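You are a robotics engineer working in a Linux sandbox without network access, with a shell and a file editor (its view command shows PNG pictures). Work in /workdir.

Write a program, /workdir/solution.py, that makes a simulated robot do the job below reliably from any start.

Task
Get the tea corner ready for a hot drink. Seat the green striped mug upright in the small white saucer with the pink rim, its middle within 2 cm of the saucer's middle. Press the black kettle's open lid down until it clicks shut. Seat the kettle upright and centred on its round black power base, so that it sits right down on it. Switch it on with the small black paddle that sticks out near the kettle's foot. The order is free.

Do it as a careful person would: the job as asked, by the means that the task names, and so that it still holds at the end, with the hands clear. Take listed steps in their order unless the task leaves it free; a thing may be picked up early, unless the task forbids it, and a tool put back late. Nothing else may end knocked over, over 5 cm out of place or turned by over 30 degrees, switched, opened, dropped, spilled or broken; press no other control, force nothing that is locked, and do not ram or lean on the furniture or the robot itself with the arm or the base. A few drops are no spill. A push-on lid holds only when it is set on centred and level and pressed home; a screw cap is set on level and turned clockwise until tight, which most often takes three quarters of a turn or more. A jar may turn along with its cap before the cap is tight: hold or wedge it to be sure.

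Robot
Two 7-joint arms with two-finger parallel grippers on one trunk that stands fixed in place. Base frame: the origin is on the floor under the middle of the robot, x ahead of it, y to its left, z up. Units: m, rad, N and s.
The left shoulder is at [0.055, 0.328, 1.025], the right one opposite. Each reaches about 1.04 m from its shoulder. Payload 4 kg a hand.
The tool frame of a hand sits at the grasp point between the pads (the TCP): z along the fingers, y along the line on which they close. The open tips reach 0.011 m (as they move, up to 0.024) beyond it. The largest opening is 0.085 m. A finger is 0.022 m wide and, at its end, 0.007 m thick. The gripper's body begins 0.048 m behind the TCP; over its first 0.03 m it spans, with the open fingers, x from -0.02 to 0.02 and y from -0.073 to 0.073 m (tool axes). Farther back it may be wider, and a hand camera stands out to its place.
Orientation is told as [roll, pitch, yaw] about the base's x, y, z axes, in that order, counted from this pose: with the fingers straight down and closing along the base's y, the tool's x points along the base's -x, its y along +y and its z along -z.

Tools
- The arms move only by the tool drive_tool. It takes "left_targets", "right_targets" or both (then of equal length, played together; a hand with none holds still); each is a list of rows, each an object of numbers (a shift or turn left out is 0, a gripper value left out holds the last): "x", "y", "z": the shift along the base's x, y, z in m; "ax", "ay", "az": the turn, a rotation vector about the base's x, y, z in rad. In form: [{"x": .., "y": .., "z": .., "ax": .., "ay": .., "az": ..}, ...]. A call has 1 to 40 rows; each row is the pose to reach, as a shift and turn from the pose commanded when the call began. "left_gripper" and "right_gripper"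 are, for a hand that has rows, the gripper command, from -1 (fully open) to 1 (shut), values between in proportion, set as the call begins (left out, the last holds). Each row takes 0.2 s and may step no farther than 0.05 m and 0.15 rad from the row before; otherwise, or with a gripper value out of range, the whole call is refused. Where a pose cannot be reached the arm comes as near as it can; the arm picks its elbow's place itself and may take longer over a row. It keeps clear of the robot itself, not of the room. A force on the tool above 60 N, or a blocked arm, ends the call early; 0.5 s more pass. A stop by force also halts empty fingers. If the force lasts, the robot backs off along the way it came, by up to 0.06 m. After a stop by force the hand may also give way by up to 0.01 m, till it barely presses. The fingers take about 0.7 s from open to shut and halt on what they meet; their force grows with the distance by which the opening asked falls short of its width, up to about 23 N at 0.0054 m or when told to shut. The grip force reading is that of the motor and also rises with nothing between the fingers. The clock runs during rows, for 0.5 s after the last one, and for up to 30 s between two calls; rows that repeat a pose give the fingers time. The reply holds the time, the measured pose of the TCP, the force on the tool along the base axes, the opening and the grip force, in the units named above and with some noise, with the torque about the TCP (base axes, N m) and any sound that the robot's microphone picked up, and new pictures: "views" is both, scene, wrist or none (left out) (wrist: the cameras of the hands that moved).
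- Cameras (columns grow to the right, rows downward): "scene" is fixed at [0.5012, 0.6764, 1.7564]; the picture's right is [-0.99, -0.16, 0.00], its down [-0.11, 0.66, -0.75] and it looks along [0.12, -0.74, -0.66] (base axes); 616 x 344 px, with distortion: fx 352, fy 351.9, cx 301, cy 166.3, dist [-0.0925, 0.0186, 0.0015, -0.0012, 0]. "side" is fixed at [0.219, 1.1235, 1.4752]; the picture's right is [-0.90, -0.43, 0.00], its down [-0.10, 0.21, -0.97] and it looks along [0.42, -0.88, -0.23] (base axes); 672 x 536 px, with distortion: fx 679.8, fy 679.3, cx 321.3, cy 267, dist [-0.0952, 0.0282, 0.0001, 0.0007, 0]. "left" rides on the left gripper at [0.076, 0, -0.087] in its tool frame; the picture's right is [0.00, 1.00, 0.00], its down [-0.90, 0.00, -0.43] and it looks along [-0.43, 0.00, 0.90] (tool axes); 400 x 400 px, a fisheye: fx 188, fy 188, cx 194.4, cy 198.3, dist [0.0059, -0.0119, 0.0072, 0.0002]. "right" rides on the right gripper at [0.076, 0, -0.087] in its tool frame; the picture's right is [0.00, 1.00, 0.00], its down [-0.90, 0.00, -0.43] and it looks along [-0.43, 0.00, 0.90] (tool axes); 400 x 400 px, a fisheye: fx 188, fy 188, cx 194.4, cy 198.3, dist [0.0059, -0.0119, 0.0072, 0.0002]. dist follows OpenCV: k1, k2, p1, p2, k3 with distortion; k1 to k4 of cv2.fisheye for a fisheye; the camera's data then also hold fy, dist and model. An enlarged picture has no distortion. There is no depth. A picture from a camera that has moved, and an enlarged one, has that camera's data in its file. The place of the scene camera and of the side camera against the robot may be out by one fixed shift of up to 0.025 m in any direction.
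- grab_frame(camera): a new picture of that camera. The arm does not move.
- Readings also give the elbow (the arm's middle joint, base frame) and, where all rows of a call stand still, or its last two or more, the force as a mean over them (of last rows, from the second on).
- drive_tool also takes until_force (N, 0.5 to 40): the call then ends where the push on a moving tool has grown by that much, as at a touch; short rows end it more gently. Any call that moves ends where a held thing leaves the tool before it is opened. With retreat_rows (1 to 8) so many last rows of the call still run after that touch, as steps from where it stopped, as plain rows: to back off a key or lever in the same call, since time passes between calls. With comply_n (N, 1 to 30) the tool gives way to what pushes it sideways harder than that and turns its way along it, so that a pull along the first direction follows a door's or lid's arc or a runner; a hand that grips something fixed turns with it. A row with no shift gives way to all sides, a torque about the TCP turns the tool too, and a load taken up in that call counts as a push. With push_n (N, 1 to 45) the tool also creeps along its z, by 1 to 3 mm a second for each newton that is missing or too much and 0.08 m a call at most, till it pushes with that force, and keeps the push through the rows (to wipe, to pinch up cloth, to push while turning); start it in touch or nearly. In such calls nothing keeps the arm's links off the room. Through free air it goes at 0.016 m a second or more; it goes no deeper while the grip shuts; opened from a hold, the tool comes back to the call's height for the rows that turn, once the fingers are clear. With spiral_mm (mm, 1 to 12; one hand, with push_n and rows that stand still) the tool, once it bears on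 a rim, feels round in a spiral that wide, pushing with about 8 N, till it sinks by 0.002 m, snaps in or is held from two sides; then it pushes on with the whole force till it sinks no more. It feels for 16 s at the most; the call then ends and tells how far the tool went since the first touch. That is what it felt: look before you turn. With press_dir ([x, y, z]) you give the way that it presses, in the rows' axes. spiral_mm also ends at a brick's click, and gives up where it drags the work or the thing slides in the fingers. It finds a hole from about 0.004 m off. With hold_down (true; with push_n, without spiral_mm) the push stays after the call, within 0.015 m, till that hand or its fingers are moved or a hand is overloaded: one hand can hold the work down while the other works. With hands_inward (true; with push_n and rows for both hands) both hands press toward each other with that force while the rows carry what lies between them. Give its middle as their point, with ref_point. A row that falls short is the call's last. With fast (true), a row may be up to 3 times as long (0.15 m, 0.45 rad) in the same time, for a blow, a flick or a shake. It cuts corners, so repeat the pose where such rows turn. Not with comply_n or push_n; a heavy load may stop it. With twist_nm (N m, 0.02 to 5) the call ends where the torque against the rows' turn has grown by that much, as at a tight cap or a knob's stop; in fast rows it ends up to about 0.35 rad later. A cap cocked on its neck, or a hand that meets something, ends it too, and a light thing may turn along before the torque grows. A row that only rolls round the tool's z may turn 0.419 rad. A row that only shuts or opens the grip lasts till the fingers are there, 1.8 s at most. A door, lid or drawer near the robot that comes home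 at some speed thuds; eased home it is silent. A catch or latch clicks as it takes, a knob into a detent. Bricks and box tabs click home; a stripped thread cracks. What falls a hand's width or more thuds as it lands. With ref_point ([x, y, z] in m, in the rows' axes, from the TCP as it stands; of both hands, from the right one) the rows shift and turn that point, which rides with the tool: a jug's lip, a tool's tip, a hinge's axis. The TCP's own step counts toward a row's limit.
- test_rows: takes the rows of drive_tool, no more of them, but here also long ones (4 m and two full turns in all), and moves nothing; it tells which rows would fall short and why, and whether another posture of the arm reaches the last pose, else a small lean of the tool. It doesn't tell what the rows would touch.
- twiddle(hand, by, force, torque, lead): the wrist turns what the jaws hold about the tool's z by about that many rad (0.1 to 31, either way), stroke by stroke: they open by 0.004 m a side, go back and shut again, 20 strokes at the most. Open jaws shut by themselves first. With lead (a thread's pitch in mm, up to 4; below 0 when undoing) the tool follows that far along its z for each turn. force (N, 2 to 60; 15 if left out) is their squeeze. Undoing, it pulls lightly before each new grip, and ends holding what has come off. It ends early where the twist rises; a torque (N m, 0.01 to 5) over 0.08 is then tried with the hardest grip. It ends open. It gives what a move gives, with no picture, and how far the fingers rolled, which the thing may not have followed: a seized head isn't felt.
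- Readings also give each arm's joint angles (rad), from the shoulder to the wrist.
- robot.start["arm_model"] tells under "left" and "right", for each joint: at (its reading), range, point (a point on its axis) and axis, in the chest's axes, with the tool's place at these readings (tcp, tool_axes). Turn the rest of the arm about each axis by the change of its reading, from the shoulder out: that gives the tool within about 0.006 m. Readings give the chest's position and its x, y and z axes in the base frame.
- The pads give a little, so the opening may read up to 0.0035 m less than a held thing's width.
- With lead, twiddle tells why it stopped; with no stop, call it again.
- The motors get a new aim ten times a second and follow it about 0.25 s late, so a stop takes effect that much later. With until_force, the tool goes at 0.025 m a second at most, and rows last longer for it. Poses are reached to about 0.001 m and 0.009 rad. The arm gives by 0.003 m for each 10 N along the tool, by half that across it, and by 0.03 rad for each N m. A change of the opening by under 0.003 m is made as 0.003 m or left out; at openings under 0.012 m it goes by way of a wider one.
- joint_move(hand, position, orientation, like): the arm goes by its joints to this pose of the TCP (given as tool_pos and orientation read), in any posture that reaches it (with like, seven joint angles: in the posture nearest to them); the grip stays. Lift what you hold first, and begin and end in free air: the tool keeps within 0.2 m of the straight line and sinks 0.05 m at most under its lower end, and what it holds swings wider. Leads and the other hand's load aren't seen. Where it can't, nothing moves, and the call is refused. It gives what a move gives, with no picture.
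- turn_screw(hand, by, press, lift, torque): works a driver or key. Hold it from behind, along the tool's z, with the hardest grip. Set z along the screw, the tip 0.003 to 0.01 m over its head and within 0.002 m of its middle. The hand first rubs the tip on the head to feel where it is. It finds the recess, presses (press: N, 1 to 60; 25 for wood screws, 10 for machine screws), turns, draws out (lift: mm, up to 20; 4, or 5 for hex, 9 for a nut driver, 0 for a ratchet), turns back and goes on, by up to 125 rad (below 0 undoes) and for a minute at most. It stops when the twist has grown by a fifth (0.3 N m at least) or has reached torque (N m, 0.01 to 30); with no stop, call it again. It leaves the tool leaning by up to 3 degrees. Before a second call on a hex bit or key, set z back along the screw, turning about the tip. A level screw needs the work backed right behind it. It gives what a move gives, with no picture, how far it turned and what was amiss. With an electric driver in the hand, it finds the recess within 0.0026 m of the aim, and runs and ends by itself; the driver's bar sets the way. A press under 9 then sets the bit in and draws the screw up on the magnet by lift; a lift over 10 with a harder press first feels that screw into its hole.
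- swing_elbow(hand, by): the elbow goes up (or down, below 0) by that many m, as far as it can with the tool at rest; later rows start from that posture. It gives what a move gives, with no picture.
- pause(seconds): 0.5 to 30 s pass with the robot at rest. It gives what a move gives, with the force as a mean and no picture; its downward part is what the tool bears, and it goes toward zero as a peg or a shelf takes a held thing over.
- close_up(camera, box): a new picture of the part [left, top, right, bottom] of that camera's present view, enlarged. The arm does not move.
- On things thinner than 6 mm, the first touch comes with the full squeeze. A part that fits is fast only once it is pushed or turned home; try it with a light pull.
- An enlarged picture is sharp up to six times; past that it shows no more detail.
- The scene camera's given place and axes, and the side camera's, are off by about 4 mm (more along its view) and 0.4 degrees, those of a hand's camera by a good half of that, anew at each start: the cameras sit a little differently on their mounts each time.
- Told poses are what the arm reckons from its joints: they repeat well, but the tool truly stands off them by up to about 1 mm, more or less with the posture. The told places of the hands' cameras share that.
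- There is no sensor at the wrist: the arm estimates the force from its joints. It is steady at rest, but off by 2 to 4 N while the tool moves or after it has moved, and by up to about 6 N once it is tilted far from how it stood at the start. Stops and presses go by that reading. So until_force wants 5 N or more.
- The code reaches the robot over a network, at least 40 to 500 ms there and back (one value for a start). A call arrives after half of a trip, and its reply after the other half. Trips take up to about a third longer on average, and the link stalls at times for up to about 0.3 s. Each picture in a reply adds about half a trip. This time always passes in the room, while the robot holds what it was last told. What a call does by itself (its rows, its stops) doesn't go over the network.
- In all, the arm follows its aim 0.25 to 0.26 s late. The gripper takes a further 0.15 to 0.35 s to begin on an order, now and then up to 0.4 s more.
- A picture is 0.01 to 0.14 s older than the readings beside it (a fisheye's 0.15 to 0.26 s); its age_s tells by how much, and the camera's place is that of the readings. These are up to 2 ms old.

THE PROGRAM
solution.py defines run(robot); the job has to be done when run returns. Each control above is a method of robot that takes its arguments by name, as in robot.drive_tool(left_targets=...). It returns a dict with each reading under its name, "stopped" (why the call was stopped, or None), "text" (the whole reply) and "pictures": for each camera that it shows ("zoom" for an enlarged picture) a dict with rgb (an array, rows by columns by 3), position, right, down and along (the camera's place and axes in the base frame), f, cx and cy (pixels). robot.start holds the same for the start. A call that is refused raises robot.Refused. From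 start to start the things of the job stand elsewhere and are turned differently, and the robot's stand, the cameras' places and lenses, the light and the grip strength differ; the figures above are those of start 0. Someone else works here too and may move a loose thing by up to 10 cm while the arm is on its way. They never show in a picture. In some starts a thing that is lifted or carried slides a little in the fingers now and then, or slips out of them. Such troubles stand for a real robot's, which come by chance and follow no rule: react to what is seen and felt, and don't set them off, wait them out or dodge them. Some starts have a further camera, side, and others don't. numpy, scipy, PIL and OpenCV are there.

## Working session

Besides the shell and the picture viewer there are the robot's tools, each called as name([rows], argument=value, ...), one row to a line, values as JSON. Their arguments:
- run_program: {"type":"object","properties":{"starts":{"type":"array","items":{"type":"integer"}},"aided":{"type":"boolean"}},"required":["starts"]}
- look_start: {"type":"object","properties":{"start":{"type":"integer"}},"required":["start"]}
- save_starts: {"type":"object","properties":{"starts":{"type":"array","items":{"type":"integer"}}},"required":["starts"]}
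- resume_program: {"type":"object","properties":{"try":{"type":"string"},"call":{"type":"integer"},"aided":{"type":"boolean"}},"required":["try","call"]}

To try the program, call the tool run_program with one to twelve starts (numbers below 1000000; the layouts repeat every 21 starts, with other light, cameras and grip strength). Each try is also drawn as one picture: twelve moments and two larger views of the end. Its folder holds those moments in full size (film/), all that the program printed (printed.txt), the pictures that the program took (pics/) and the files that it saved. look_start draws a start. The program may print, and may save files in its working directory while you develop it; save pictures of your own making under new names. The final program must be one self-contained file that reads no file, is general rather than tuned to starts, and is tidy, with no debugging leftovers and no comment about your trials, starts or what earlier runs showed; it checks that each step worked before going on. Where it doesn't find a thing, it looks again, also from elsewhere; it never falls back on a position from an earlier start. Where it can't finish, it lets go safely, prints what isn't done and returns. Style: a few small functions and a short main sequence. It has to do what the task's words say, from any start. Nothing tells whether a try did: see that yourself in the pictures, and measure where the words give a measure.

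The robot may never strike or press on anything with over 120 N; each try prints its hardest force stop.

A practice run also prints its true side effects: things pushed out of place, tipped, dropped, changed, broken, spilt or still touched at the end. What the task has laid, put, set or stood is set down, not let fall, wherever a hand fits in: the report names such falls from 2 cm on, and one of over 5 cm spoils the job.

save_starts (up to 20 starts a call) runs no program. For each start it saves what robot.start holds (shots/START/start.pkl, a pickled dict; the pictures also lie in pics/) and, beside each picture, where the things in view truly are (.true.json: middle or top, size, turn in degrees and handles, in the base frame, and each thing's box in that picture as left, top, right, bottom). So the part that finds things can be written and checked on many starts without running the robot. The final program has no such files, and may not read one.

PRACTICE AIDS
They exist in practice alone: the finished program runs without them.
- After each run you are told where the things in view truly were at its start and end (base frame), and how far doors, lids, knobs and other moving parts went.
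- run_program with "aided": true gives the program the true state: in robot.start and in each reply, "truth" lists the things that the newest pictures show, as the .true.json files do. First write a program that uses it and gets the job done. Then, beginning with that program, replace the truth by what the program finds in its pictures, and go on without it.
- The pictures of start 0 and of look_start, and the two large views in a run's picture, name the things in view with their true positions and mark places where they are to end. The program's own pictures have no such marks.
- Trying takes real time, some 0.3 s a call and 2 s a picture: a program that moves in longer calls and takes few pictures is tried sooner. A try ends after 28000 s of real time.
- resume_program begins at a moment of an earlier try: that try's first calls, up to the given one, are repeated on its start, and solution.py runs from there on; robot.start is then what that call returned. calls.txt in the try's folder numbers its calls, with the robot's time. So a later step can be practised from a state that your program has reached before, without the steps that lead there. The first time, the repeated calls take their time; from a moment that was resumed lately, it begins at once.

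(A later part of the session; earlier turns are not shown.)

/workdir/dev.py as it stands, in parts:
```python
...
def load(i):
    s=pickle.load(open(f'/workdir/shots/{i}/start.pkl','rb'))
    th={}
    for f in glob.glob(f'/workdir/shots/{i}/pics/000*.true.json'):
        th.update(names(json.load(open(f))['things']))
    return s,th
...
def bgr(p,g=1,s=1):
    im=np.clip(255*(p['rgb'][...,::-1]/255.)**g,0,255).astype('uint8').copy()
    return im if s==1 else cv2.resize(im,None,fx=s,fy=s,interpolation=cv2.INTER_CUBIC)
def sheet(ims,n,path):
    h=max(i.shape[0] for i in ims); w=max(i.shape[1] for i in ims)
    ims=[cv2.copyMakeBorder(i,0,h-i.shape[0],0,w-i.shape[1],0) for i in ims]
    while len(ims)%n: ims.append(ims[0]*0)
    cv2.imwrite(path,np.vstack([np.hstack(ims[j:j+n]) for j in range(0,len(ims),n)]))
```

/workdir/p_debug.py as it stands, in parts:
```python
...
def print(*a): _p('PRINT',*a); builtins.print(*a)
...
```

```bash
cd /workdir; cat p_hand.py p_job.py p_debug.py mk.sh
```

```text
# ---------------------------------------------------------------- moving

TOOL_DOWN = np.diag([-1.0, 1.0, -1.0])
FINGERTIP = np.array([-0.011, 0, 0.024])
WIDE = 0.085
CLEAR_HEIGHT = COUNTER + 0.30


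def backed(pose, distance):
    return Pose(pose.pos - distance * pose.rot[:, 2], pose.rot)


def raised(pose, distance):
    return Pose(pose.pos + distance * UP, pose.rot)


def tip_at(point, rot):
    return Pose(point - rot @ FINGERTIP, rot)


class Hand:
    def __init__(self, robot, side):
        self.robot, self.side = robot, side
        self.read(robot.start)
        model = robot.start["arm_model"][side]
        self.points = np.array(model["point"]) + robot.start["chest position"]
        self.axes, self.limits = np.array(model["axis"]), np.array(model["range"])
        self.start_joints, self.start_pose, self.shoulder = np.array(model["at"]), self.pose, self.points[1]
        outward = np.sign(self.shoulder[1])
        self.home = Pose(np.array([0.42, 0.45 * outward, COUNTER + 0.32]), facing(rad(-30) * outward, rad(35)))
        self.holding = False

    def read(self, reply):
        rot = Rotation.from_euler("xyz", reply[f"{self.side}_orientation"]).as_matrix() @ TOOL_DOWN
        self.pose = Pose(np.array(reply[f"{self.side}_tool_pos"]), rot)
        self.gap, self.push = reply[f"{self.side}_finger_gap"], reply[f"{self.side}_ft_force"][2]
        self.stopped, self.clicks = reply.get("stopped"), reply.get("text", "").count("click")

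    def look(self):
        return View(self.robot.grab_frame(camera=self.side)["pictures"][self.side], self.gap)

    def posture(self, pose, bend=1):
        """Joint angles for the pose, elbow up and wrist bent down (1) or up (-1), and the strain in them."""
        def errors(joints):
            pos, rot = self.start_pose
            for point, swing in zip(self.points[::-1], turn(self.axes * (joints - self.start_joints)[:, None])[::-1]):
                pos, rot = point + swing @ (pos - point), swing @ rot
            return np.r_[100 * (pos - pose.pos), 20 * turn_between(rot, pose.rot),
                         [0.3, 0, 1, 0.7, 0.3, 0.4, 0.2] * (joints - easy)]

        easy = np.array([0, 0.4, 0, 1.6, 0, 0.6 * bend, 0])
        low, high = self.limits.T + [[0.2], [-0.2]]
        (low if bend > 0 else high)[5] = 0
        seeds = (easy + [0, 0, 0, 0, roll, 0.4 * bend, 0] for roll in (-1.2, 1.2))
        found = min((least_squares(errors, seed, bounds=(low, high)) for seed in seeds), key=lambda found: found.cost)
        return found.x, found.cost

    def above(self, pose):
        """The pose lifted clear of everything on the counter, and drawn in a little."""
        rise = max(0, CLEAR_HEIGHT - pose.pos[2])
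        return Pose(pose.pos + rise * (UP + 0.4 * level(heading(self.shoulder - pose.pos))), pose.rot)

    def strain(self, pose, bend=1):
        return max(self.posture(p, bend)[1] for p in (pose, self.above(backed(pose, 0.1))))

    def drive(self, rows, gap=None, **options):
        """Rows of shift and turn from the pose commanded last; gap is the opening to take."""
        if gap is not None:
            options[f"{self.side}_gripper"] = float(np.clip(1 - 2 * gap / WIDE, -1, 1))
        options[f"{self.side}_targets"] = [dict(zip(("x", "y", "z", "ax", "ay", "az"), map(float, row))) for row in rows]
        self.read(self.robot.drive_tool(**options))

    def move(self, *poses, step=0.035, spin=0.1, **options):
        """Go in straight lines through the poses."""
        rows, last = [], self.pose
        for pose in poses:
            shift, swing = pose.pos - last.pos, turn_between(last.rot, pose.rot)
            count = int(max(np.linalg.norm(shift) / step, np.linalg.norm(swing) / spin)) + 1
            rows += [Pose(last.pos + t * shift, turn(t * swing) @ last.rot) for t in np.arange(1, count + 1) / count]
            last = pose
        for first in range(0, len(rows), 40):
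            self.drive([np.r_[row.pos - self.pose.pos, turn_between(self.pose.rot, row.rot)]
                        for row in rows[first:first + 40]], **options)
            if self.stopped:
                break

    def reach(self, *poses, **options):
        """Move, and make sure that the hand got there."""
        self.move(*poses, **options)
        if self.stopped or np.linalg.norm(self.pose.pos - poses[-1].pos) > 0.012:
            raise Trouble(f"the {self.side} hand was held up ({self.stopped or 'out of reach'})")

    def travel(self, pose, bend=1, gap=None):
        """Go to the pose by way of the free air above the counter."""
        if self.pose.pos[2] < CLEAR_HEIGHT - 0.01:
            self.move(self.above(self.pose))
        high = self.above(pose)
        orientation = Rotation.from_matrix(high.rot @ TOOL_DOWN).as_euler("xyz")
        try:
            self.read(self.robot.joint_move(hand=self.side, position=high.pos.tolist(), orientation=orientation.tolist(),
                                            like=self.posture(high, bend)[0].tolist()))
        except self.robot.Refused:
            self.move(high)
        self.reach(pose, gap=gap)

    def go_home(self):
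        if np.linalg.norm(self.pose.pos - self.home.pos) > 0.01:
            self.travel(self.home, gap=WIDE)

    def grasp(self, narrowest, widest):
        self.drive([[0]] * 7, gap=0)
        self.holding = True
        if not narrowest < self.gap < widest:
            raise Trouble(f"the {self.side} hand did not get a proper hold")

    def let_go(self):
        """Open a little and draw the fingers back."""
        self.drive([[0]] * 6, gap=self.gap + 0.024)
        self.holding = False
        self.move(backed(self.pose, 0.11), step=0.02)

    def press(self, depth, most):
        """Press down bit by bit till it clicks, and come up again. Tells whether it clicked just once."""
        start, free, clicks, sunk = self.pose, self.push, 0, 0
        while not clicks and self.push - free < most and start.pos[2] - self.pose.pos[2] < depth and sunk < 0.08:
            self.drive([[0, 0, -0.003], [0, 0, -0.006]])
            clicks, sunk = self.clicks, sunk + 0.006
        self.drive([[0, 0, z] for z in np.linspace(-0.002, sunk + 0.01, 7)])
        return clicks + self.clicks == 1


# ---------------------------------------------------------------- keeping track of the things

class Thing:
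    """Where a thing is thought to stand, and the views that showed it there."""

    def __init__(self, shape, seat=None, seat_height=0.0):
        self.shape, self.seat, self.seat_height = shape, seat, seat_height
        self.pose, self.views = None, []

    def search(self, views, near, reach):
        """The best pose within reach of a place, on the counter or on the thing's own seat."""
        poses = [locate(self.shape, views, np.r_[near[:2], COUNTER], reach)]
        if self.seat and self.seat.pose and apart(poses[0], self.seat.pose) < 0.1:
            poses.append(locate(self.shape, views, self.seat.pose.pos + self.seat_height * UP, (0.04, 0.04)))
        return max(poses, key=lambda pose: match(self.shape, views, pose))

    def has_moved(self, views):
        """Refine the pose from new views, and tell whether the thing turned out to be elsewhere."""
        both = self.views[-2:] + views
        same = fit(self.shape, both, self.pose, [0.012, 0.012, 0, 0, 0, 0.15], count=400)
        other = self.search(views, self.pose.pos, (0.12, 0.12))
        stays, left = (match(self.shape, views, pose) for pose in (same, other))
        if left > max(stays + 0.15, self.shape.least):
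            self.pose, self.views = other, views
            return True
        if stays < 0.6 * self.shape.least:
            raise Trouble(f"the {self.shape.name} is out of sight")
        self.pose, self.views = same, both
        return False


class Corner:
    """The two hands, the four things and what has been done with them."""

    def __init__(self, robot):
        self.left, self.right = self.hands = Hand(robot, "left"), Hand(robot, "right")
        self.base, self.saucer = Thing(BASE), Thing(SAUCER)
        self.kettle, self.mug = Thing(OPEN_KETTLE, self.base, SEAT_HEIGHT), Thing(MUG, self.saucer, 0.007)

    def look(self):
        return [hand.look() for hand in self.hands]

    def find(self, *things):
        """Search the whole counter for the things, from one lookout after another."""
        for hand, y in ((None, 0), (self.left, 0.18), (self.right, -0.18), (self.left, 0.42), (self.right, -0.42)):
            if hand:
                hand.travel(Pose(np.array([0.5, y, COUNTER + 0.36]), facing(0, rad(42))))
            views = self.look()
            if hand:
                hand.go_home()
            for thing in things:
                thing.pose, thing.views = thing.search(views, [0.7, 0], (0.25, 0.62)), views
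            things = [thing for thing in things if match(thing.shape, views, thing.pose) < thing.shape.least]
            if not things:
                return
        raise Trouble(f"the {things[0].shape.name} can't be found")

    def approach(self, thing, plan, gap, bend=1):
        """Bring a hand before the thing, planning anew whenever that turns out to have been moved."""
        for _ in range(4):
            hand, work = plan()
            for other in self.hands:
                if other is not hand:
                    other.go_home()
            hand.travel(backed(work, 0.1), bend, gap)
            if not thing.has_moved(self.look()):
                return hand, work.rot
        raise Trouble(f"the {thing.shape.name} does not stay in its place")

    def clear_hands(self):
        """Set down what is held, and take both hands home."""
        for hand in self.hands:
            if hand.holding:
                if hand.gap > 0.012:
                    hand.move(raised(hand.pose, -0.06), step=0.003, until_force=7)
                hand.let_go()
            elif hand.pose.pos[2] < COUNTER + 0.17:
                hand.move(backed(hand.pose, 0.1), step=0.02)
        for hand in self.hands:
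            hand.go_home()


def easiest_way(hands, point, azimuth, leeway, tilt):
    """The hand and pose that reach a point with little strain, pointing within leeway of the azimuth."""
    ways = [(hand, off, Pose(point, facing(azimuth + off, tilt)))
            for hand in hands for off in np.linspace(-leeway, leeway, 7)]
    hand, _, pose = min(ways, key=lambda way: way[0].strain(way[2]) + 0.3 * (way[1] / leeway) ** 2)
    return hand, pose


def carry(hand, held, goal):
    """Bring the held thing from one pose to another; gives its new pose."""
    swing = turn_between(held.rot, goal.rot)
    hand.reach(*(Pose(held.pos + t * (goal.pos - held.pos) + turn(t * swing) @ (hand.pose.pos - held.pos),
                      turn(t * swing) @ hand.pose.rot) for t in np.linspace(0.2, 1, 5)), step=0.016, spin=0.05)
    return goal


def short_of(start, goal, distance):
    """The pose on the way from start to goal that has so far still to go."""
    share = max(0, 1 - distance / (apart(start, goal) + 1e-6))
    rot = turn(UP * share * wrap(yaw(goal) - yaw(start)) + UP * yaw(start))
    return Pose(np.r_[(start.pos + share * (goal.pos - start.pos))[:2], goal.pos[2]], rot)


# ---------------------------------------------------------------- the kettle's handle
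# The fingers come from the side, rolled so that one wedges the handle from within, a little higher,
# and the other from without: the full kettle then can't swing forward between them.

WEDGE = rad(33)


def handle_grip(kettle, side, skew):
    rot = facing(yaw(kettle) - side * (np.pi / 2 + skew), rad(12)) @ turn([0, 0, -side * WEDGE])
    return Pose(place(kettle, GRIP), rot)


def plan_handle(hand, kettle, base):
    """The grip, and the way the kettle is to face on the base, so that both are easy and the paddle is near."""
    def ways():
        for side, goal_yaws in ((1, (160, 145)), (-1, (230, 245))):
            for skew in rad([0, 15, 30]):
                grip = handle_grip(kettle, side, skew)
                for rank, goal_yaw in enumerate(rad(goal_yaws)):
                    there = handle_grip(Pose(base.pos, turn(UP * goal_yaw)), side, skew)
                    yield max(hand.strain(grip, -1), hand.strain(there, -1)) + 12 * skew + rank, grip, goal_yaw

    return min(ways(), key=lambda way: way[0])[1:]


def see_held_kettle(hand, held, views):
    """The pose of the kettle in the hand. The opening of the fingers tells how it is tipped between them."""
    wedge = np.arccos(min(1, 0.0222 / np.hypot(hand.gap, 0.0262))) - np.arctan2(0.0262, hand.gap)
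    rot = held.rot @ turn([0, np.arcsin(abs(held.rot[:, 2] @ hand.pose.rot[:, 1])) - wedge, 0])
    guess = Pose(hand.pose.pos - rot @ GRIP, rot)
    held = fit(KETTLE, views, guess, [0.005, 0.006, 0.035, 0.03, 0.01, 0.2], GRIP)
    if match(KETTLE, views, held) < KETTLE.least:
        raise Trouble("the kettle is not seen in the hand")
    return held


# ---------------------------------------------------------------- the steps

def shut_lid(corner):
    """Press the kettle's lid shut"""
    kettle = corner.kettle
    corner.find(kettle)

    def behind_lid():
        return easiest_way(corner.hands, place(kettle.pose, [0.12, 0, 0.26]), yaw(kettle.pose) + np.pi, rad(50), rad(45))

    hand, rot = corner.approach(kettle, behind_lid, gap=0)
    sweep = [on_lid(KNOB + 0.025 * UP, LID_OPEN)] + [on_lid(KNOB, angle) for angle in rad([82, 65, 45, 25, 12, 5])]
    hand.reach(tip_at(place(kettle.pose, sweep[0]), rot), step=0.02)
    kettle.shape = KETTLE
    hand.move(*(tip_at(place(kettle.pose, point), rot) for point in sweep[1:]), step=0.008, until_force=15)
    clicked = hand.clicks or hand.press(depth=0.035, most=46)
    hand.move(backed(raised(hand.pose, 0.03), 0.06))
    if not clicked:
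        raise Trouble("the lid did not click")


def seat_kettle(corner):
    """Seat the kettle on its base"""
    kettle, base, hand = corner.kettle, corner.base, corner.right
    corner.find(base, kettle)
    corner.approach(kettle, lambda: (hand, plan_handle(hand, kettle.pose, base.pose)[0]), gap=0.078, bend=-1)
    grip, goal_yaw = plan_handle(hand, kettle.pose, base.pose)
    hand.reach(backed(grip, 0.05), grip, step=0.008, until_force=10)
    empty = hand.push
    hand.grasp(0.024, 0.05)
    held = carry(hand, kettle.pose, Pose(np.r_[kettle.pose.pos[:2], COUNTER + 0.045], kettle.pose.rot))
    if empty - hand.push < 4:
        raise Trouble("the kettle did not come up")

    def over_base(height):
        return Pose(base.pose.pos + (SEAT_HEIGHT + height) * UP, turn(UP * goal_yaw))

    for to_go in (0.19, 0):
        views = corner.look()
        base.has_moved(views)
        held = see_held_kettle(hand, held, views)
        held = carry(hand, held, short_of(held, over_base(0.028), to_go))
    corner.left.travel(Pose(base.pose.pos + 0.3 * level(rad(110)) + 0.22 * UP, facing(rad(-70), rad(18))))
    for _ in range(4):
        views, base.views = corner.look(), []
        base.has_moved(views[:1])
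        held = see_held_kettle(hand, held, views)
        low = apart(held, base.pose) < 0.02 and lean(held) < rad(6)
        there = apart(held, base.pose) < 0.004 and held.pos[2] < over_base(0.02).pos[2]
        held = carry(hand, held, over_base(0.013 if low else 0.028))
        if there:
            break
    hand.move(raised(hand.pose, -0.03), step=0.002, until_force=10)
    hand.let_go()
    check_seated(corner, kettle, held, 0.008)


def check_seated(corner, thing, put, tolerance):
    """Look whether the thing stands upright in the middle of its seat."""
    views, seat = corner.look(), thing.seat
    seat.has_moved(views)
    guess = Pose(seat.pose.pos + thing.seat_height * UP, put.rot)
    thing.pose, thing.views = fit(thing.shape, views, guess, [0.03, 0.03, 0, 0, 0, 0.4]), views
    if match(thing.shape, views, thing.pose) < thing.shape.least or apart(thing.pose, seat.pose) > tolerance:
        raise Trouble(f"the {thing.shape.name} does not stand in the middle of the {seat.shape.name}")


def seat_mug(corner):
    """Seat the mug in the saucer"""
    mug, saucer, hand = corner.mug, corner.saucer, corner.left
    corner.find(saucer, mug)
    waist = 0.068 * UP

    def over_handle():
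        azimuth = yaw(mug.pose) + (np.pi if abs(yaw(mug.pose)) > np.pi / 2 else 0)
        return easiest_way([hand], place(mug.pose, waist), azimuth, rad(40), rad(50))

    _, rot = corner.approach(mug, over_handle, gap=WIDE)
    grip = Pose(place(mug.pose, waist), rot)
    hand.reach(backed(grip, 0.06), grip, step=0.008, until_force=8)
    hand.grasp(0.066, 0.083)
    held = carry(hand, mug.pose, Pose(np.r_[mug.pose.pos[:2], COUNTER + 0.037], mug.pose.rot))
    facing_as_now = turn(UP * yaw(held))

    def over_saucer():
        return Pose(saucer.pose.pos + 0.037 * UP - 0.003 * facing_as_now[:, 0], facing_as_now)

    held = carry(hand, held, short_of(held, over_saucer(), 0.13))
    watch = np.array([max(0.42, saucer.pose.pos[0] - 0.27), saucer.pose.pos[1] - 0.2, CLEAR_HEIGHT])
    corner.right.travel(Pose(watch, facing(heading(saucer.pose.pos - watch), rad(35))))
    for _ in range(4):
        views = corner.look()
        saucer.has_moved(views)
        held = fit(MUG, views, held, [0.015, 0.006, 0.025, 0.05, 0.2, 0.1], waist)
        there = apart(held, over_saucer()) < 0.004
        held = carry(hand, held, over_saucer())
        if there:
            break
    hand.move(raised(hand.pose, -0.045), step=0.003, until_force=6)
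    hand.let_go()
    check_seated(corner, mug, held, 0.012)


def switch_on(corner):
    """Switch the kettle on"""
    kettle = corner.kettle
    over_pad = PADDLE @ [0.109, 0, 0.036]

    def before_paddle():
        inward = heading(kettle.pose.rot @ -over_pad)
        hand, pose = easiest_way(corner.hands, place(kettle.pose, over_pad), inward, rad(45), rad(50))
        return hand, tip_at(*pose)

    hand, rot = corner.approach(kettle, before_paddle, gap=0)
    hand.reach(tip_at(place(kettle.pose, over_pad), rot), step=0.015)
    if not hand.press(depth=0.03, most=22):
        raise Trouble("the paddle did not stay down")


def attempt(step, corner, tries=3):
    """Try a step till it has worked, and leave the hands empty and at home."""
    for _ in range(tries):
        try:
            corner.clear_hands()
            step(corner)
            return True
        except Trouble as trouble:
            print(f"{step.__doc__}: {trouble}.")
    return False


def run(robot):
    corner = Corner(robot)
    undone = [step.__doc__ for step in (shut_lid, seat_kettle, seat_mug, switch_on) if not attempt(step, corner)]
    corner.clear_hands()
    print("Not done: " + "; ".join(undone) + "." if undone else "The tea corner is ready.")


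# ======================= development logging only
import pickle, builtins, traceback, time
_OUT=open('log.txt','w'); _LOG=[]; _T={}; _now=[0]
np.set_printoptions(suppress=True,linewidth=200)
def _p(*a): builtins.print('%.0f'%_now[0],*a,file=_OUT,flush=True)
def print(*a): _p('PRINT',*a); builtins.print(*a)
def _truth(name):
    T=_T
    try:
        if name=='kettle':
            k=T['kettle']; A=[[.029,0,.1025],[.116,0,.119]]; B=[k['centre'],k['handles'][0]]
            if k['tilt']<1:
                R=turn(UP*rad(k['yaw'])); return Pose(np.array(k['centre'])-R@A[0]+.0005*UP,R)
            A=np.array(A+[[.0592,0,.209],[.0339,-.0591,.022]]); B=np.array(B+[T['kettle lid']['pivot'],T['kettle switch']['pivot']])
            R=Rotation.align_vectors(B-B.mean(0),A-A.mean(0))[0].as_matrix(); return Pose(B.mean(0)-R@A.mean(0),R)
        if name=='power base': return Pose(np.r_[T['kettle base_top']['top'][:2],COUNTER],np.eye(3))
        if name=='mug':
            m=T['green mug']; a=rad(m['yaw']); return Pose(np.array(m['centre'])-.0205*level(a)-.048*UP,turn(UP*a))
        if name=='saucer': return Pose(np.r_[T['rose saucer']['centre'][:2],COUNTER],np.eye(3))
    except KeyError: return None
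def _err(shape,pose,views):
    t=_truth(shape.name); s='%s %s yaw %.0f lean %.1f m %.2f'%(shape.name,pose.pos.round(3),np.degrees(yaw(pose)),np.degrees(lean(pose)),match(shape,views,pose))
    if t is None: return s
    s+=' ERR %s'%((pose.pos-t.pos)*1000).round(0)
    return s+(' %s'%np.degrees(turn_between(t.rot,pose.rot)).round(0) if shape.name in('kettle','mug') else '')
class _Robot:
    def __init__(s,r): s._r=r; s.start=r.start; s.Refused=r.Refused; s.n=0; s.gap={k:r.start[k+'_finger_gap'] for k in('left','right')}
    def __getattr__(s,name):
        def call(**kw):
            try: r=getattr(s._r,name)(**kw)
            except s._r.Refused as e: _p('REFUSED',name,str(e)[:300]); raise
            s.n+=1; _now[0]=r.get('t',_now[0])
            s.gap={k:r.get(k+'_finger_gap',g) for k,g in s.gap.items()}
            if r.get('truth'): _T.update({t['name']+('_top' if 'top' in t else ''):t for t in r['truth']})
            if name=='grab_frame':
                side=kw['camera']; fr=traceback.extract_stack()
                tag='/'.join(f.name+str(f.lineno) for f in fr if f.name in('shut_lid','seat_kettle','seat_mug','switch_on','check_seated','approach','find'))
                _LOG.append(dict(tag=tag,side=side,pics=[r['pictures'][side]],truth=dict(_T),gap=s.gap[side],n=s.n,t=_now[0]))
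            elif name in('drive_tool','joint_move'):
                side=kw.get('hand') or ('left' if 'left_targets' in kw else 'right')
                other=[l[:170] for l in r['text'].split('\n') if l and not l.startswith(('left_','right_','chest','t:','right joints','left joints'))]
                fr=[f.name for f in traceback.extract_stack() if f.name not in('call','drive','move','reach','<lambda>')][-1]
                _p('#%d'%s.n,side[0],name[0],fr,np.round(r[side+'_tool_pos'],3),'F',np.round(r[side+'_ft_force'],0),'gap %.4f'%r[side+'_finger_gap'],'q',np.round(r[side+'_joint angles'],1),other or '')
            return r
        return call
def _wrap():
    global see_held_kettle,check_seated,fit,attempt
    hm,fd,sh,cs,f0,at=Thing.has_moved,Corner.find,see_held_kettle,check_seated,fit,attempt
    def has_moved(s,views):
        r=hm(s,views); _p('  V','MOVED' if r else 'same',_err(s.shape,s.pose,views)); return r
    def find(s,*things):
        try: fd(s,*things)
        finally:
            for t in things:
                if t.pose: _p('  V find',_err(t.shape,t.pose,t.views))
    def fit(shape,views,guess,spread,*a,**k):
        p=f0(shape,views,guess,spread,*a,**k)
        if spread[2]>0: _p('  V held',_err(shape,p,views))
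        return p
    def check_seated(c,thing,*a):
        try: cs(c,thing,*a)
        finally:
            t,u=_truth(thing.shape.name),_truth(thing.seat.shape.name)
            _p('  V seated',_err(thing.shape,thing.pose,thing.views),'off %.1f'%(1000*apart(thing.pose,thing.seat.pose)),'TRUE off %.1f z %.1f lean %.1f'%(1000*apart(t,u),1000*(t.pos[2]-COUNTER),np.degrees(lean(t))) if t and u else '')
    def attempt(step,*a,**k):
        _p('STEP',step.__name__); return at(step,*a,**k)
    Thing.has_moved,Corner.find=has_moved,find
_wrap(); _run=run
def run(robot):
    if robot.start.get('truth'): _T.update({t['name']+('_top' if 'top' in t else ''):t for t in robot.start['truth']})
    try: _run(_Robot(robot))
    finally: pickle.dump(_LOG,open('log.pkl','wb'))
cd /workdir; cat p_head.py p_vision.py p_hand.py p_job.py > final.py
if [ "$1" = final ]; then cp final.py solution.py; else cat final.py p_debug.py > solution.py; fi
python3 -c "import ast;ast.parse(open('/workdir/solution.py').read())"; wc -l final.py
```

```bash
cd /workdir; cat ev.py show.py dev.py | head -150; ls runs/011_start17 runs
```

```text
import pickle,glob,sys,time,numpy as np,cv2
from dev import proj,bgr,sheet,draw
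exec(open('/workdir/p_head.py').read()+open('/workdir/p_vision.py').read())
def t_kettle(T):
    k=T['kettle']
    A=[[.029,0,.1025],[.116,0,.119]]; B=[k['centre'],k['handles'][0]]
    if k['tilt']<1:
        R=turn(UP*rad(k['yaw'])); return Pose(np.array(k['centre'])-R@A[0]+.0005*UP,R)
    A=np.array(A+[[.0592,0,.209],[.0339,-.0591,.022]]); B=np.array(B+[T['kettle lid']['pivot'],T['kettle switch']['pivot']])
    R=Rotation.align_vectors(B-B.mean(0),A-A.mean(0))[0].as_matrix()
    return Pose(B.mean(0)-R@A.mean(0),R)
def t_base(T): return Pose(np.r_[T['kettle base_top']['top'][:2],COUNTER],np.eye(3))
def t_mug(T):
    m=T['green mug']; a=rad(m['yaw']); return Pose(np.array(m['centre'])-.0205*level(a)-.048*UP,turn(UP*a))
def t_saucer(T): return Pose(np.r_[T['rose saucer']['centre'][:2],COUNTER],np.eye(3))
def groups(pat,tags):
    for f in sorted(glob.glob(f'/workdir/runs/{pat}/log.pkl')):
        L=pickle.load(open(f,'rb'))
        for t in tags:
            es=[e for e in L if e['tag']==t]
            if es: yield f.split('/')[-2],t,es
def mkview(e): return View(e['pics'][0],e['gap'])
def overlay(v,shape,pose,size=None,scale=2,im=None,col=(0,255,255),g=.7):
    p=v.picture
    if im is None:
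        im=bgr(p,g,scale); m=cv2.resize(np.isnan(v.cues['dark']).astype('uint8'),None,fx=scale,fy=scale,interpolation=0)>0
        im[m]=im[m]*.7+np.array([70,0,0])
    eyes=((v.eye-pose.pos)@pose.rot)[None]; rows=shape.edges
    if shape.cone: rows=np.r_[cone_edges(eyes,*shape.cone)[0],rows]
    n=np.cross(rows[:,3:6],rows[:,:3]-eyes); n/=np.linalg.norm(n,axis=1,keepdims=True)
    X=(rows[:,:3]+rows[:,9:10]*n)@pose.rot.T+pose.pos
    uv=proj(p,X)*scale+(scale-1)/2
    for u in uv: cv2.circle(im,tuple(np.clip(u*16,-1e6,1e6).astype(int).tolist()),12,col,-1,cv2.LINE_AA,4)
    if size is None: return im
    c=(uv.min(0)+uv.max(0))/2; h=int(np.clip((uv.max(0)-uv.min(0)).max()*1.25,60,400*scale))
    return cv2.resize(cv2.getRectSubPix(im,(h,h),tuple(map(float,np.clip(c,0,400*scale-1)))),(size,size),interpolation=cv2.INTER_AREA)
from ev import *
def show(cases,path='v/a.png',n=4,size=390):
    ims=[]
    for run,tag,shape,truth,z in cases:
        for r,t,es in groups(run,[tag]):
            vs=[mkview(e) for e in es]; T=truth(es[-1]['truth'])
            p=locate(shape,vs,np.r_[T.pos[:2],z],(.12,.12)) if shape.name!='mug' or tag!='survey2' else locate(shape,vs,np.r_[.7,.25,z],(.25,.4))
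            for v in vs:
                im=overlay(v,shape,T,None,3,col=(0,255,0)); im=overlay(v,shape,p,size,3,im,(0,0,255))
                cv2.putText(im,'%s %s T%.2f p%.2f %.0f'%(r,t,match(shape,[v],T),match(shape,[v],p),1000*apart(p,T)),(2,14),0,.45,(255,0,0),1); ims.append(im)
    sheet(ims,n,path)
if __name__=='__main__':
    show([('007_start9','wpre',KETTLE,t_kettle,COUNTER),('007_start5','wpre',KETTLE,t_kettle,COUNTER),('008_start17','wpre',KETTLE,t_kettle,COUNTER),('008_start17','spre',KETTLE,t_kettle,.961),
      ('008_start1','survey2',MUG,t_mug,COUNTER),('007_start2','mpre',MUG,t_mug,COUNTER),('008_start20','mpre',MUG,t_mug,COUNTER),('007_start15','lidpre',OPEN_KETTLE,t_kettle,COUNTER)])
import pickle, json, glob, numpy as np, cv2
def load(i):
    s=pickle.load(open(f'/workdir/shots/{i}/start.pkl','rb'))
    th={}
    for f in glob.glob(f'/workdir/shots/{i}/pics/000*.true.json'):
        th.update(names(json.load(open(f))['things']))
    return s,th
def names(things):
    return {t['name']+('_top' if 'top' in t else ''):t for t in things}
def proj(p,X):
    d=np.asarray(X,float)-p['position']
    x,y,z=d@p['right'],d@p['down'],d@p['along']
    m=p.get('model')
    if m=='fisheye':
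        r=np.hypot(x,y)+1e-12; t=np.arctan2(r,z); k=p['dist']
        s=t*(1+k[0]*t**2+k[1]*t**4+k[2]*t**6+k[3]*t**8)/r
        a,b=x*s,y*s
    else:
        a,b=x/z,y/z
        if m=='radial':
            k=p['dist']; r2=a*a+b*b; s=1+k[0]*r2+k[1]*r2**2+k[4]*r2**3
            a,b=a*s+2*k[2]*a*b+k[3]*(r2+2*a*a), b*s+k[2]*(r2+2*b*b)+2*k[3]*a*b
    return np.stack([p['cx']+p['f']*a,p['cy']+p.get('fy',p['f'])*b],-1)
def ray(p,uv):
    uv=np.atleast_2d(np.asarray(uv,float))
    K=np.array([[p['f'],0,p['cx']],[0,p.get('fy',p['f']),p['cy']],[0,0,1]])
    m=p.get('model')
    if m=='fisheye': n=cv2.fisheye.undistortPoints(uv[None],K,np.array(p['dist']))[0]
    elif m=='radial': n=cv2.undistortPoints(uv[None],K,np.array(p['dist']))[:,0]
    else: n=(uv-K[:2,2])/p['f']
    d=n[:,:1]*p['right']+n[:,1:]*p['down']+p['along']
    return d/np.linalg.norm(d,axis=1,keepdims=True)
def hit(p,uv,n,c):
    d=ray(p,uv); n=np.asarray(n,float)
    t=(c-p['position']@n)/(d@n)
    return p['position']+t[:,None]*d
def circ(c,r,z,n=64):
    a=np.linspace(0,2*np.pi,n)
    return np.c_[c[0]+r*np.cos(a),c[1]+r*np.sin(a),np.full(n,z)]
def draw(im,p,X,col=(0,255,255),s=1):
    uv=proj(p,X)*s+(s-1)/2
    cv2.polylines(im,[np.clip(uv*16,-1e6,1e6).astype(np.int32)],False,col,1,cv2.LINE_AA,4)
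def bgr(p,g=1,s=1):
    im=np.clip(255*(p['rgb'][...,::-1]/255.)**g,0,255).astype('uint8').copy()
    return im if s==1 else cv2.resize(im,None,fx=s,fy=s,interpolation=cv2.INTER_CUBIC)
def sheet(ims,n,path):
    h=max(i.shape[0] for i in ims); w=max(i.shape[1] for i in ims)
    ims=[cv2.copyMakeBorder(i,0,h-i.shape[0],0,w-i.shape[1],0) for i in ims]
    while len(ims)%n: ims.append(ims[0]*0)
    cv2.imwrite(path,np.vstack([np.hstack(ims[j:j+n]) for j in range(0,len(ims),n)]))
runs:
003_start0
003_start13
003_start3
004_start0
005_start0
006_start0
007_start13
007_start15
007_start16
007_start2
007_start5
007_start9
008_start1
008_start16
008_start17
008_start18
008_start20
008_start7
009_start17
010_start17
010_start3
011_start17

runs/011_start17:
calls.txt
film
film.png
log.pkl
log.txt
pics
printed.txt
solution.py
```

View /workdir/start0/pics/000_scene.png

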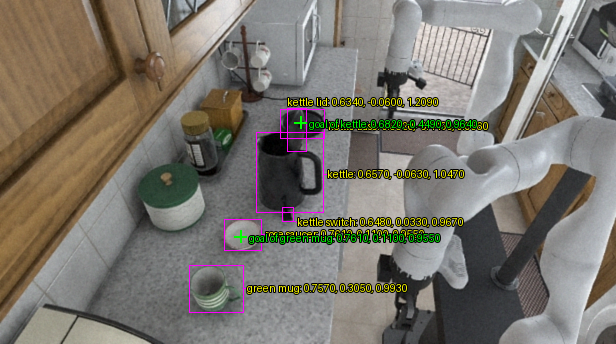

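```bash
cd /workdir; cat > sh2.py <<'EOF'
from ev import *
import sys
def allpics(run,sel=lambda e:True,n=5,path='v/a.png',size=1):
    L=pickle.load(open(f'runs/{run}/log.pkl','rb')); ims=[]
    for e in L:
        if not sel(e): continue
        im=bgr(e['pics'][0],.7,1)
        cv2.putText(im,'%d %s %s'%(e['n'],e['side'][0],e['tag'][:30]),(2,14),0,.45,(0,0,255),1); ims.append(im)
    sheet(ims,n,path)
if __name__=='__main__':
    a,b=int(sys.argv[2]),int(sys.argv[3])
    allpics(sys.argv[1],lambda e:a<=e['n']<=b,4)
EOF
python3 sh2.py 011_start17 57 90
```

```text
(no output)
```

View /workdir/v/a.png

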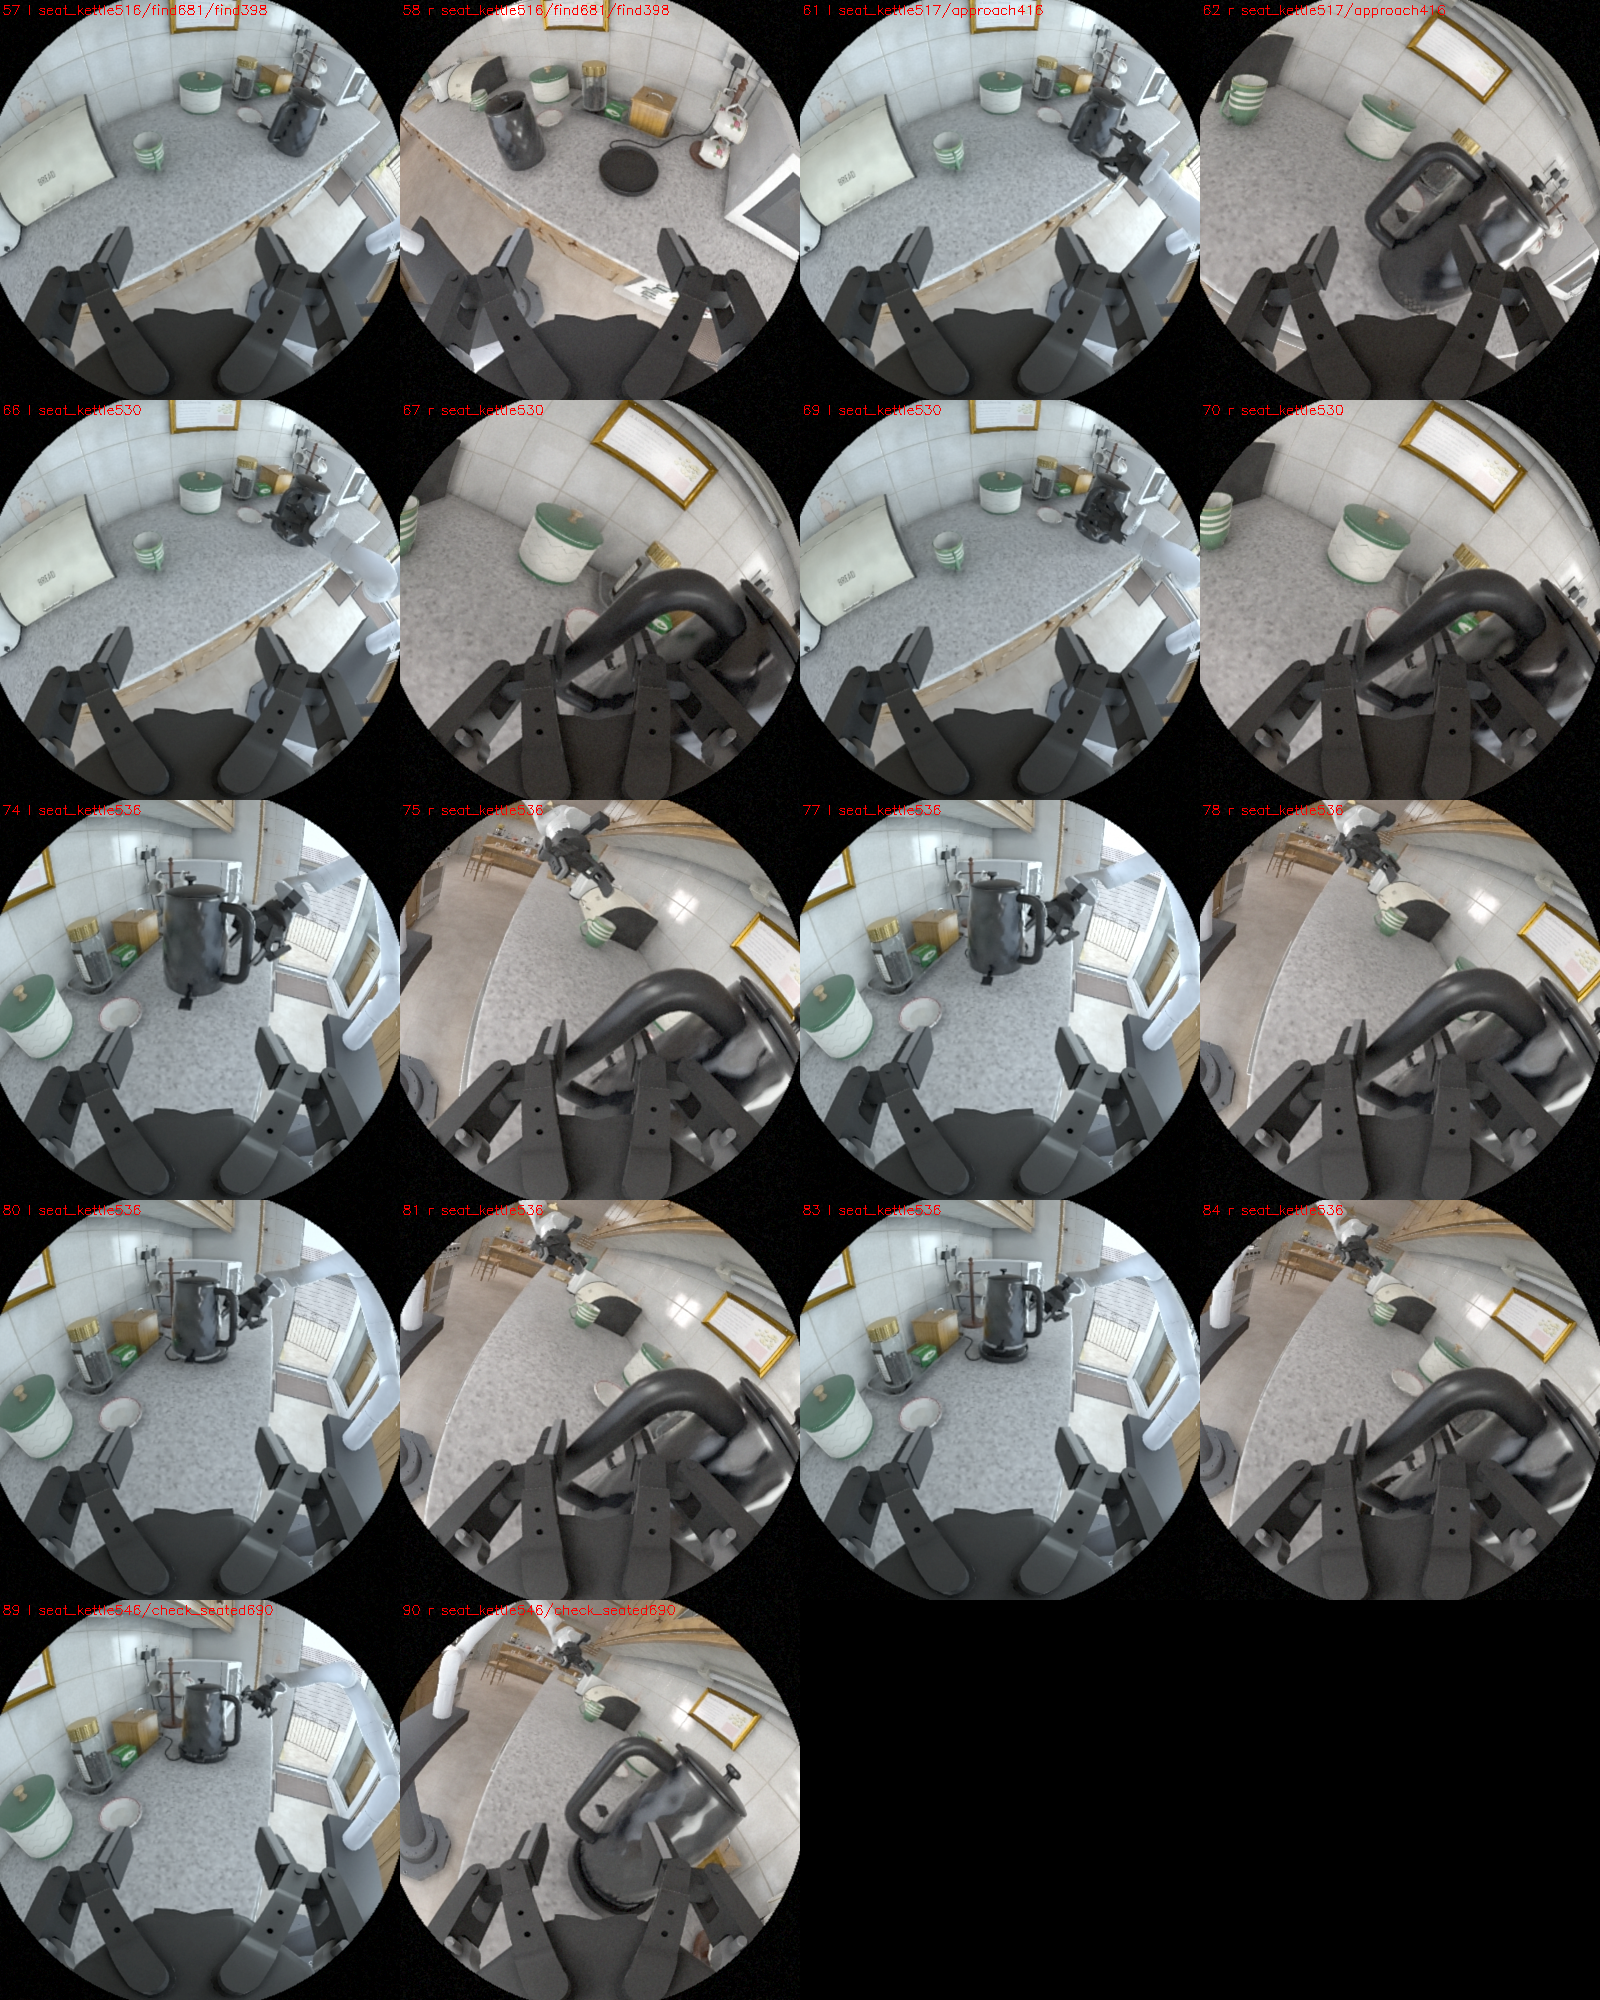

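```bash
cd /workdir; python3 sh2.py 011_start17 98 136
```

```text
(no output)
```

View /workdir/v/a.png

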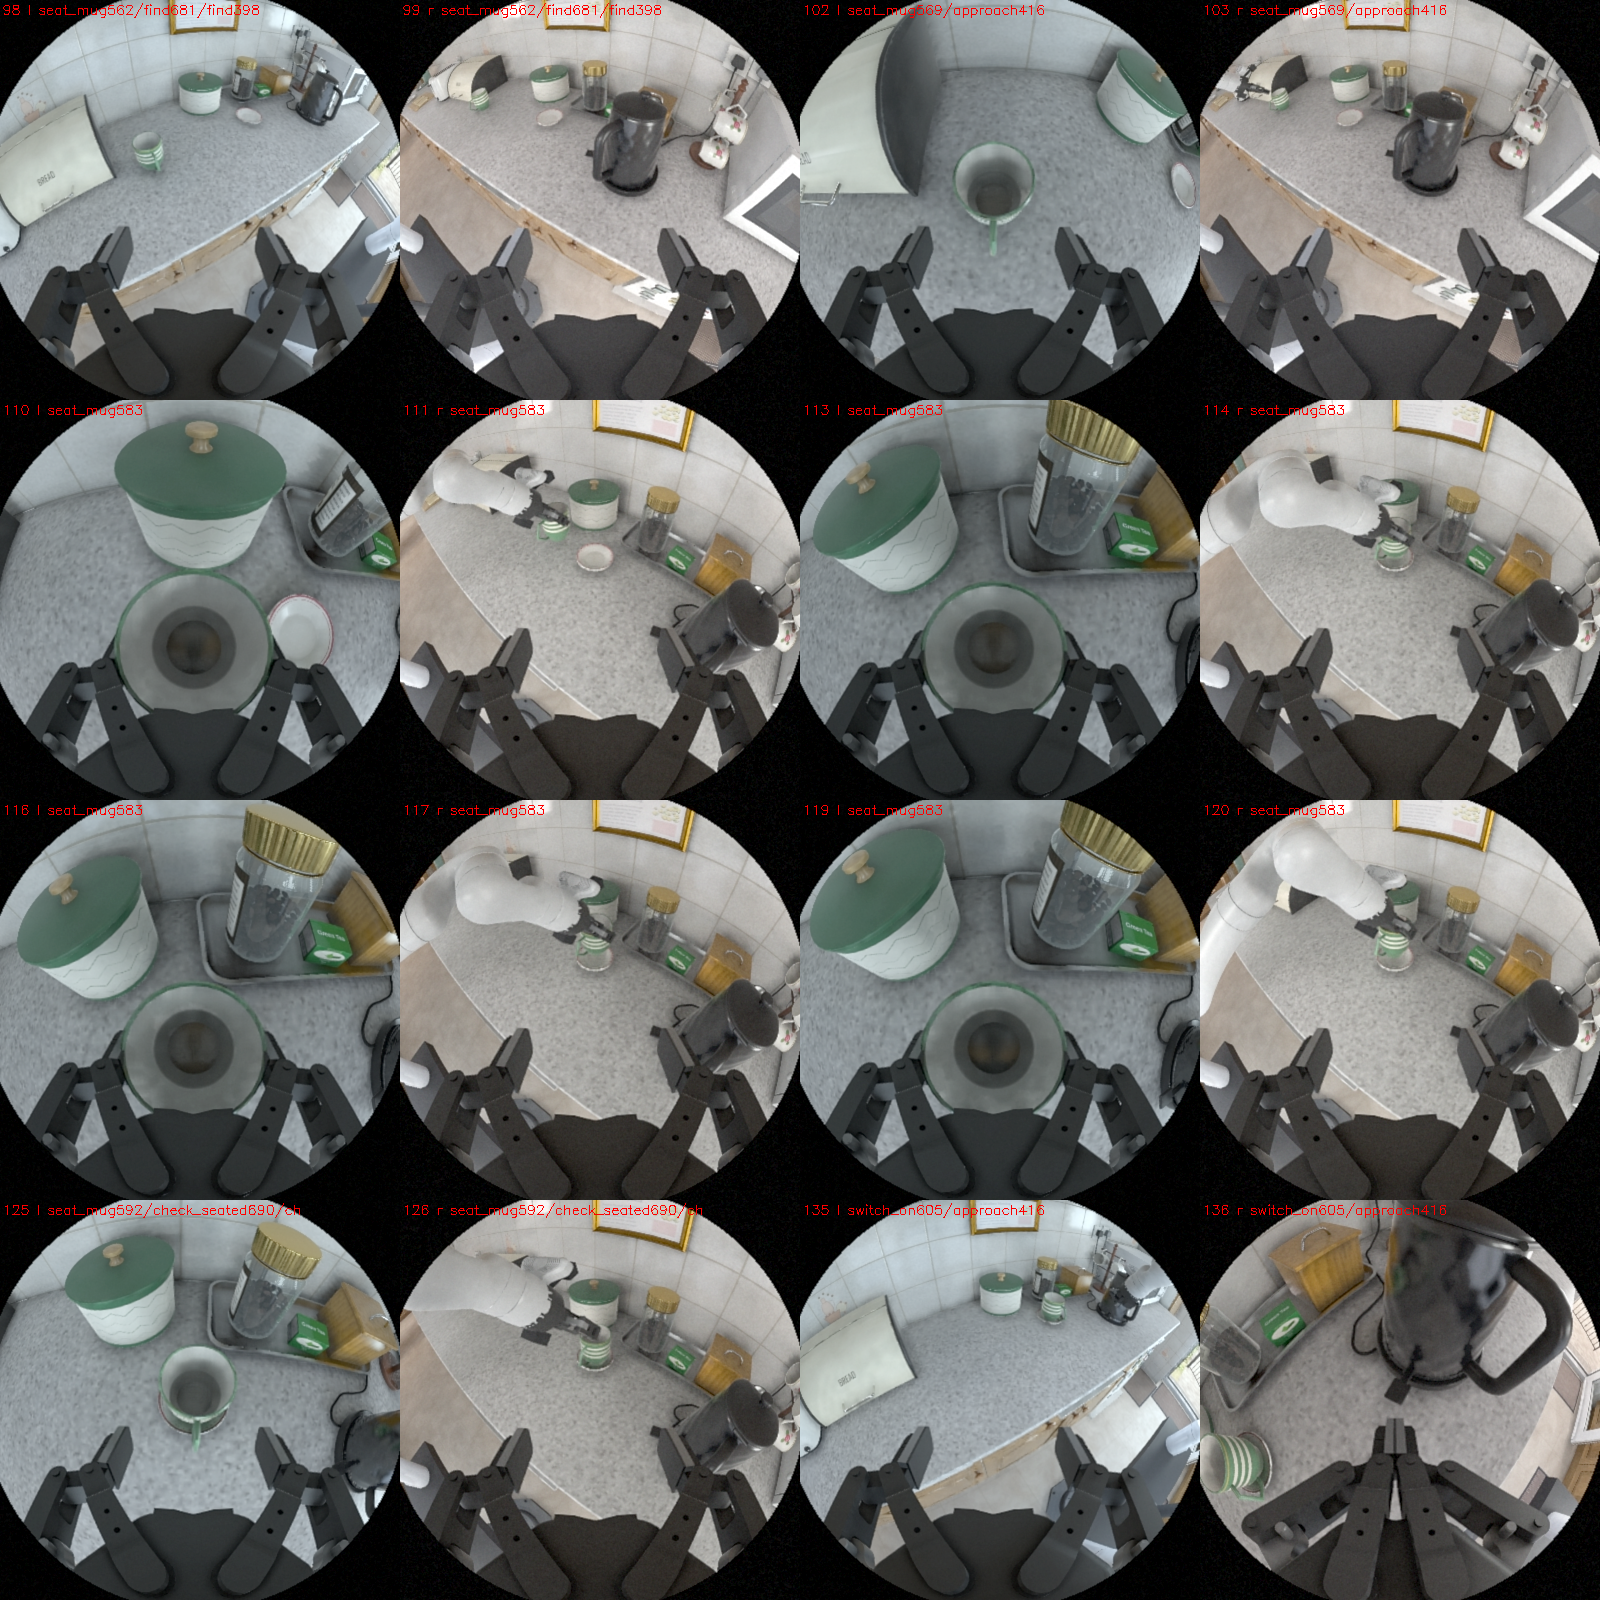

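```bash
cd /workdir; cat > solution.py <<'EOF'
import pickle
def run(robot):
    out=[]
    r=robot.grab_frame(camera='right'); out.append(r['pictures'])
    for box in ([155,110,235,190],[130,85,260,215]):
        r=robot.close_up(camera='right',box=box); out.append(r['pictures'])
        p=r['pictures']['zoom']; print({k:(v.shape if k=='rgb' else v) for k,v in p.items()}); print(r['text'], list(r))
    pickle.dump(out,open('z.pkl','wb'))
EOF
```

```text
(no output)
```

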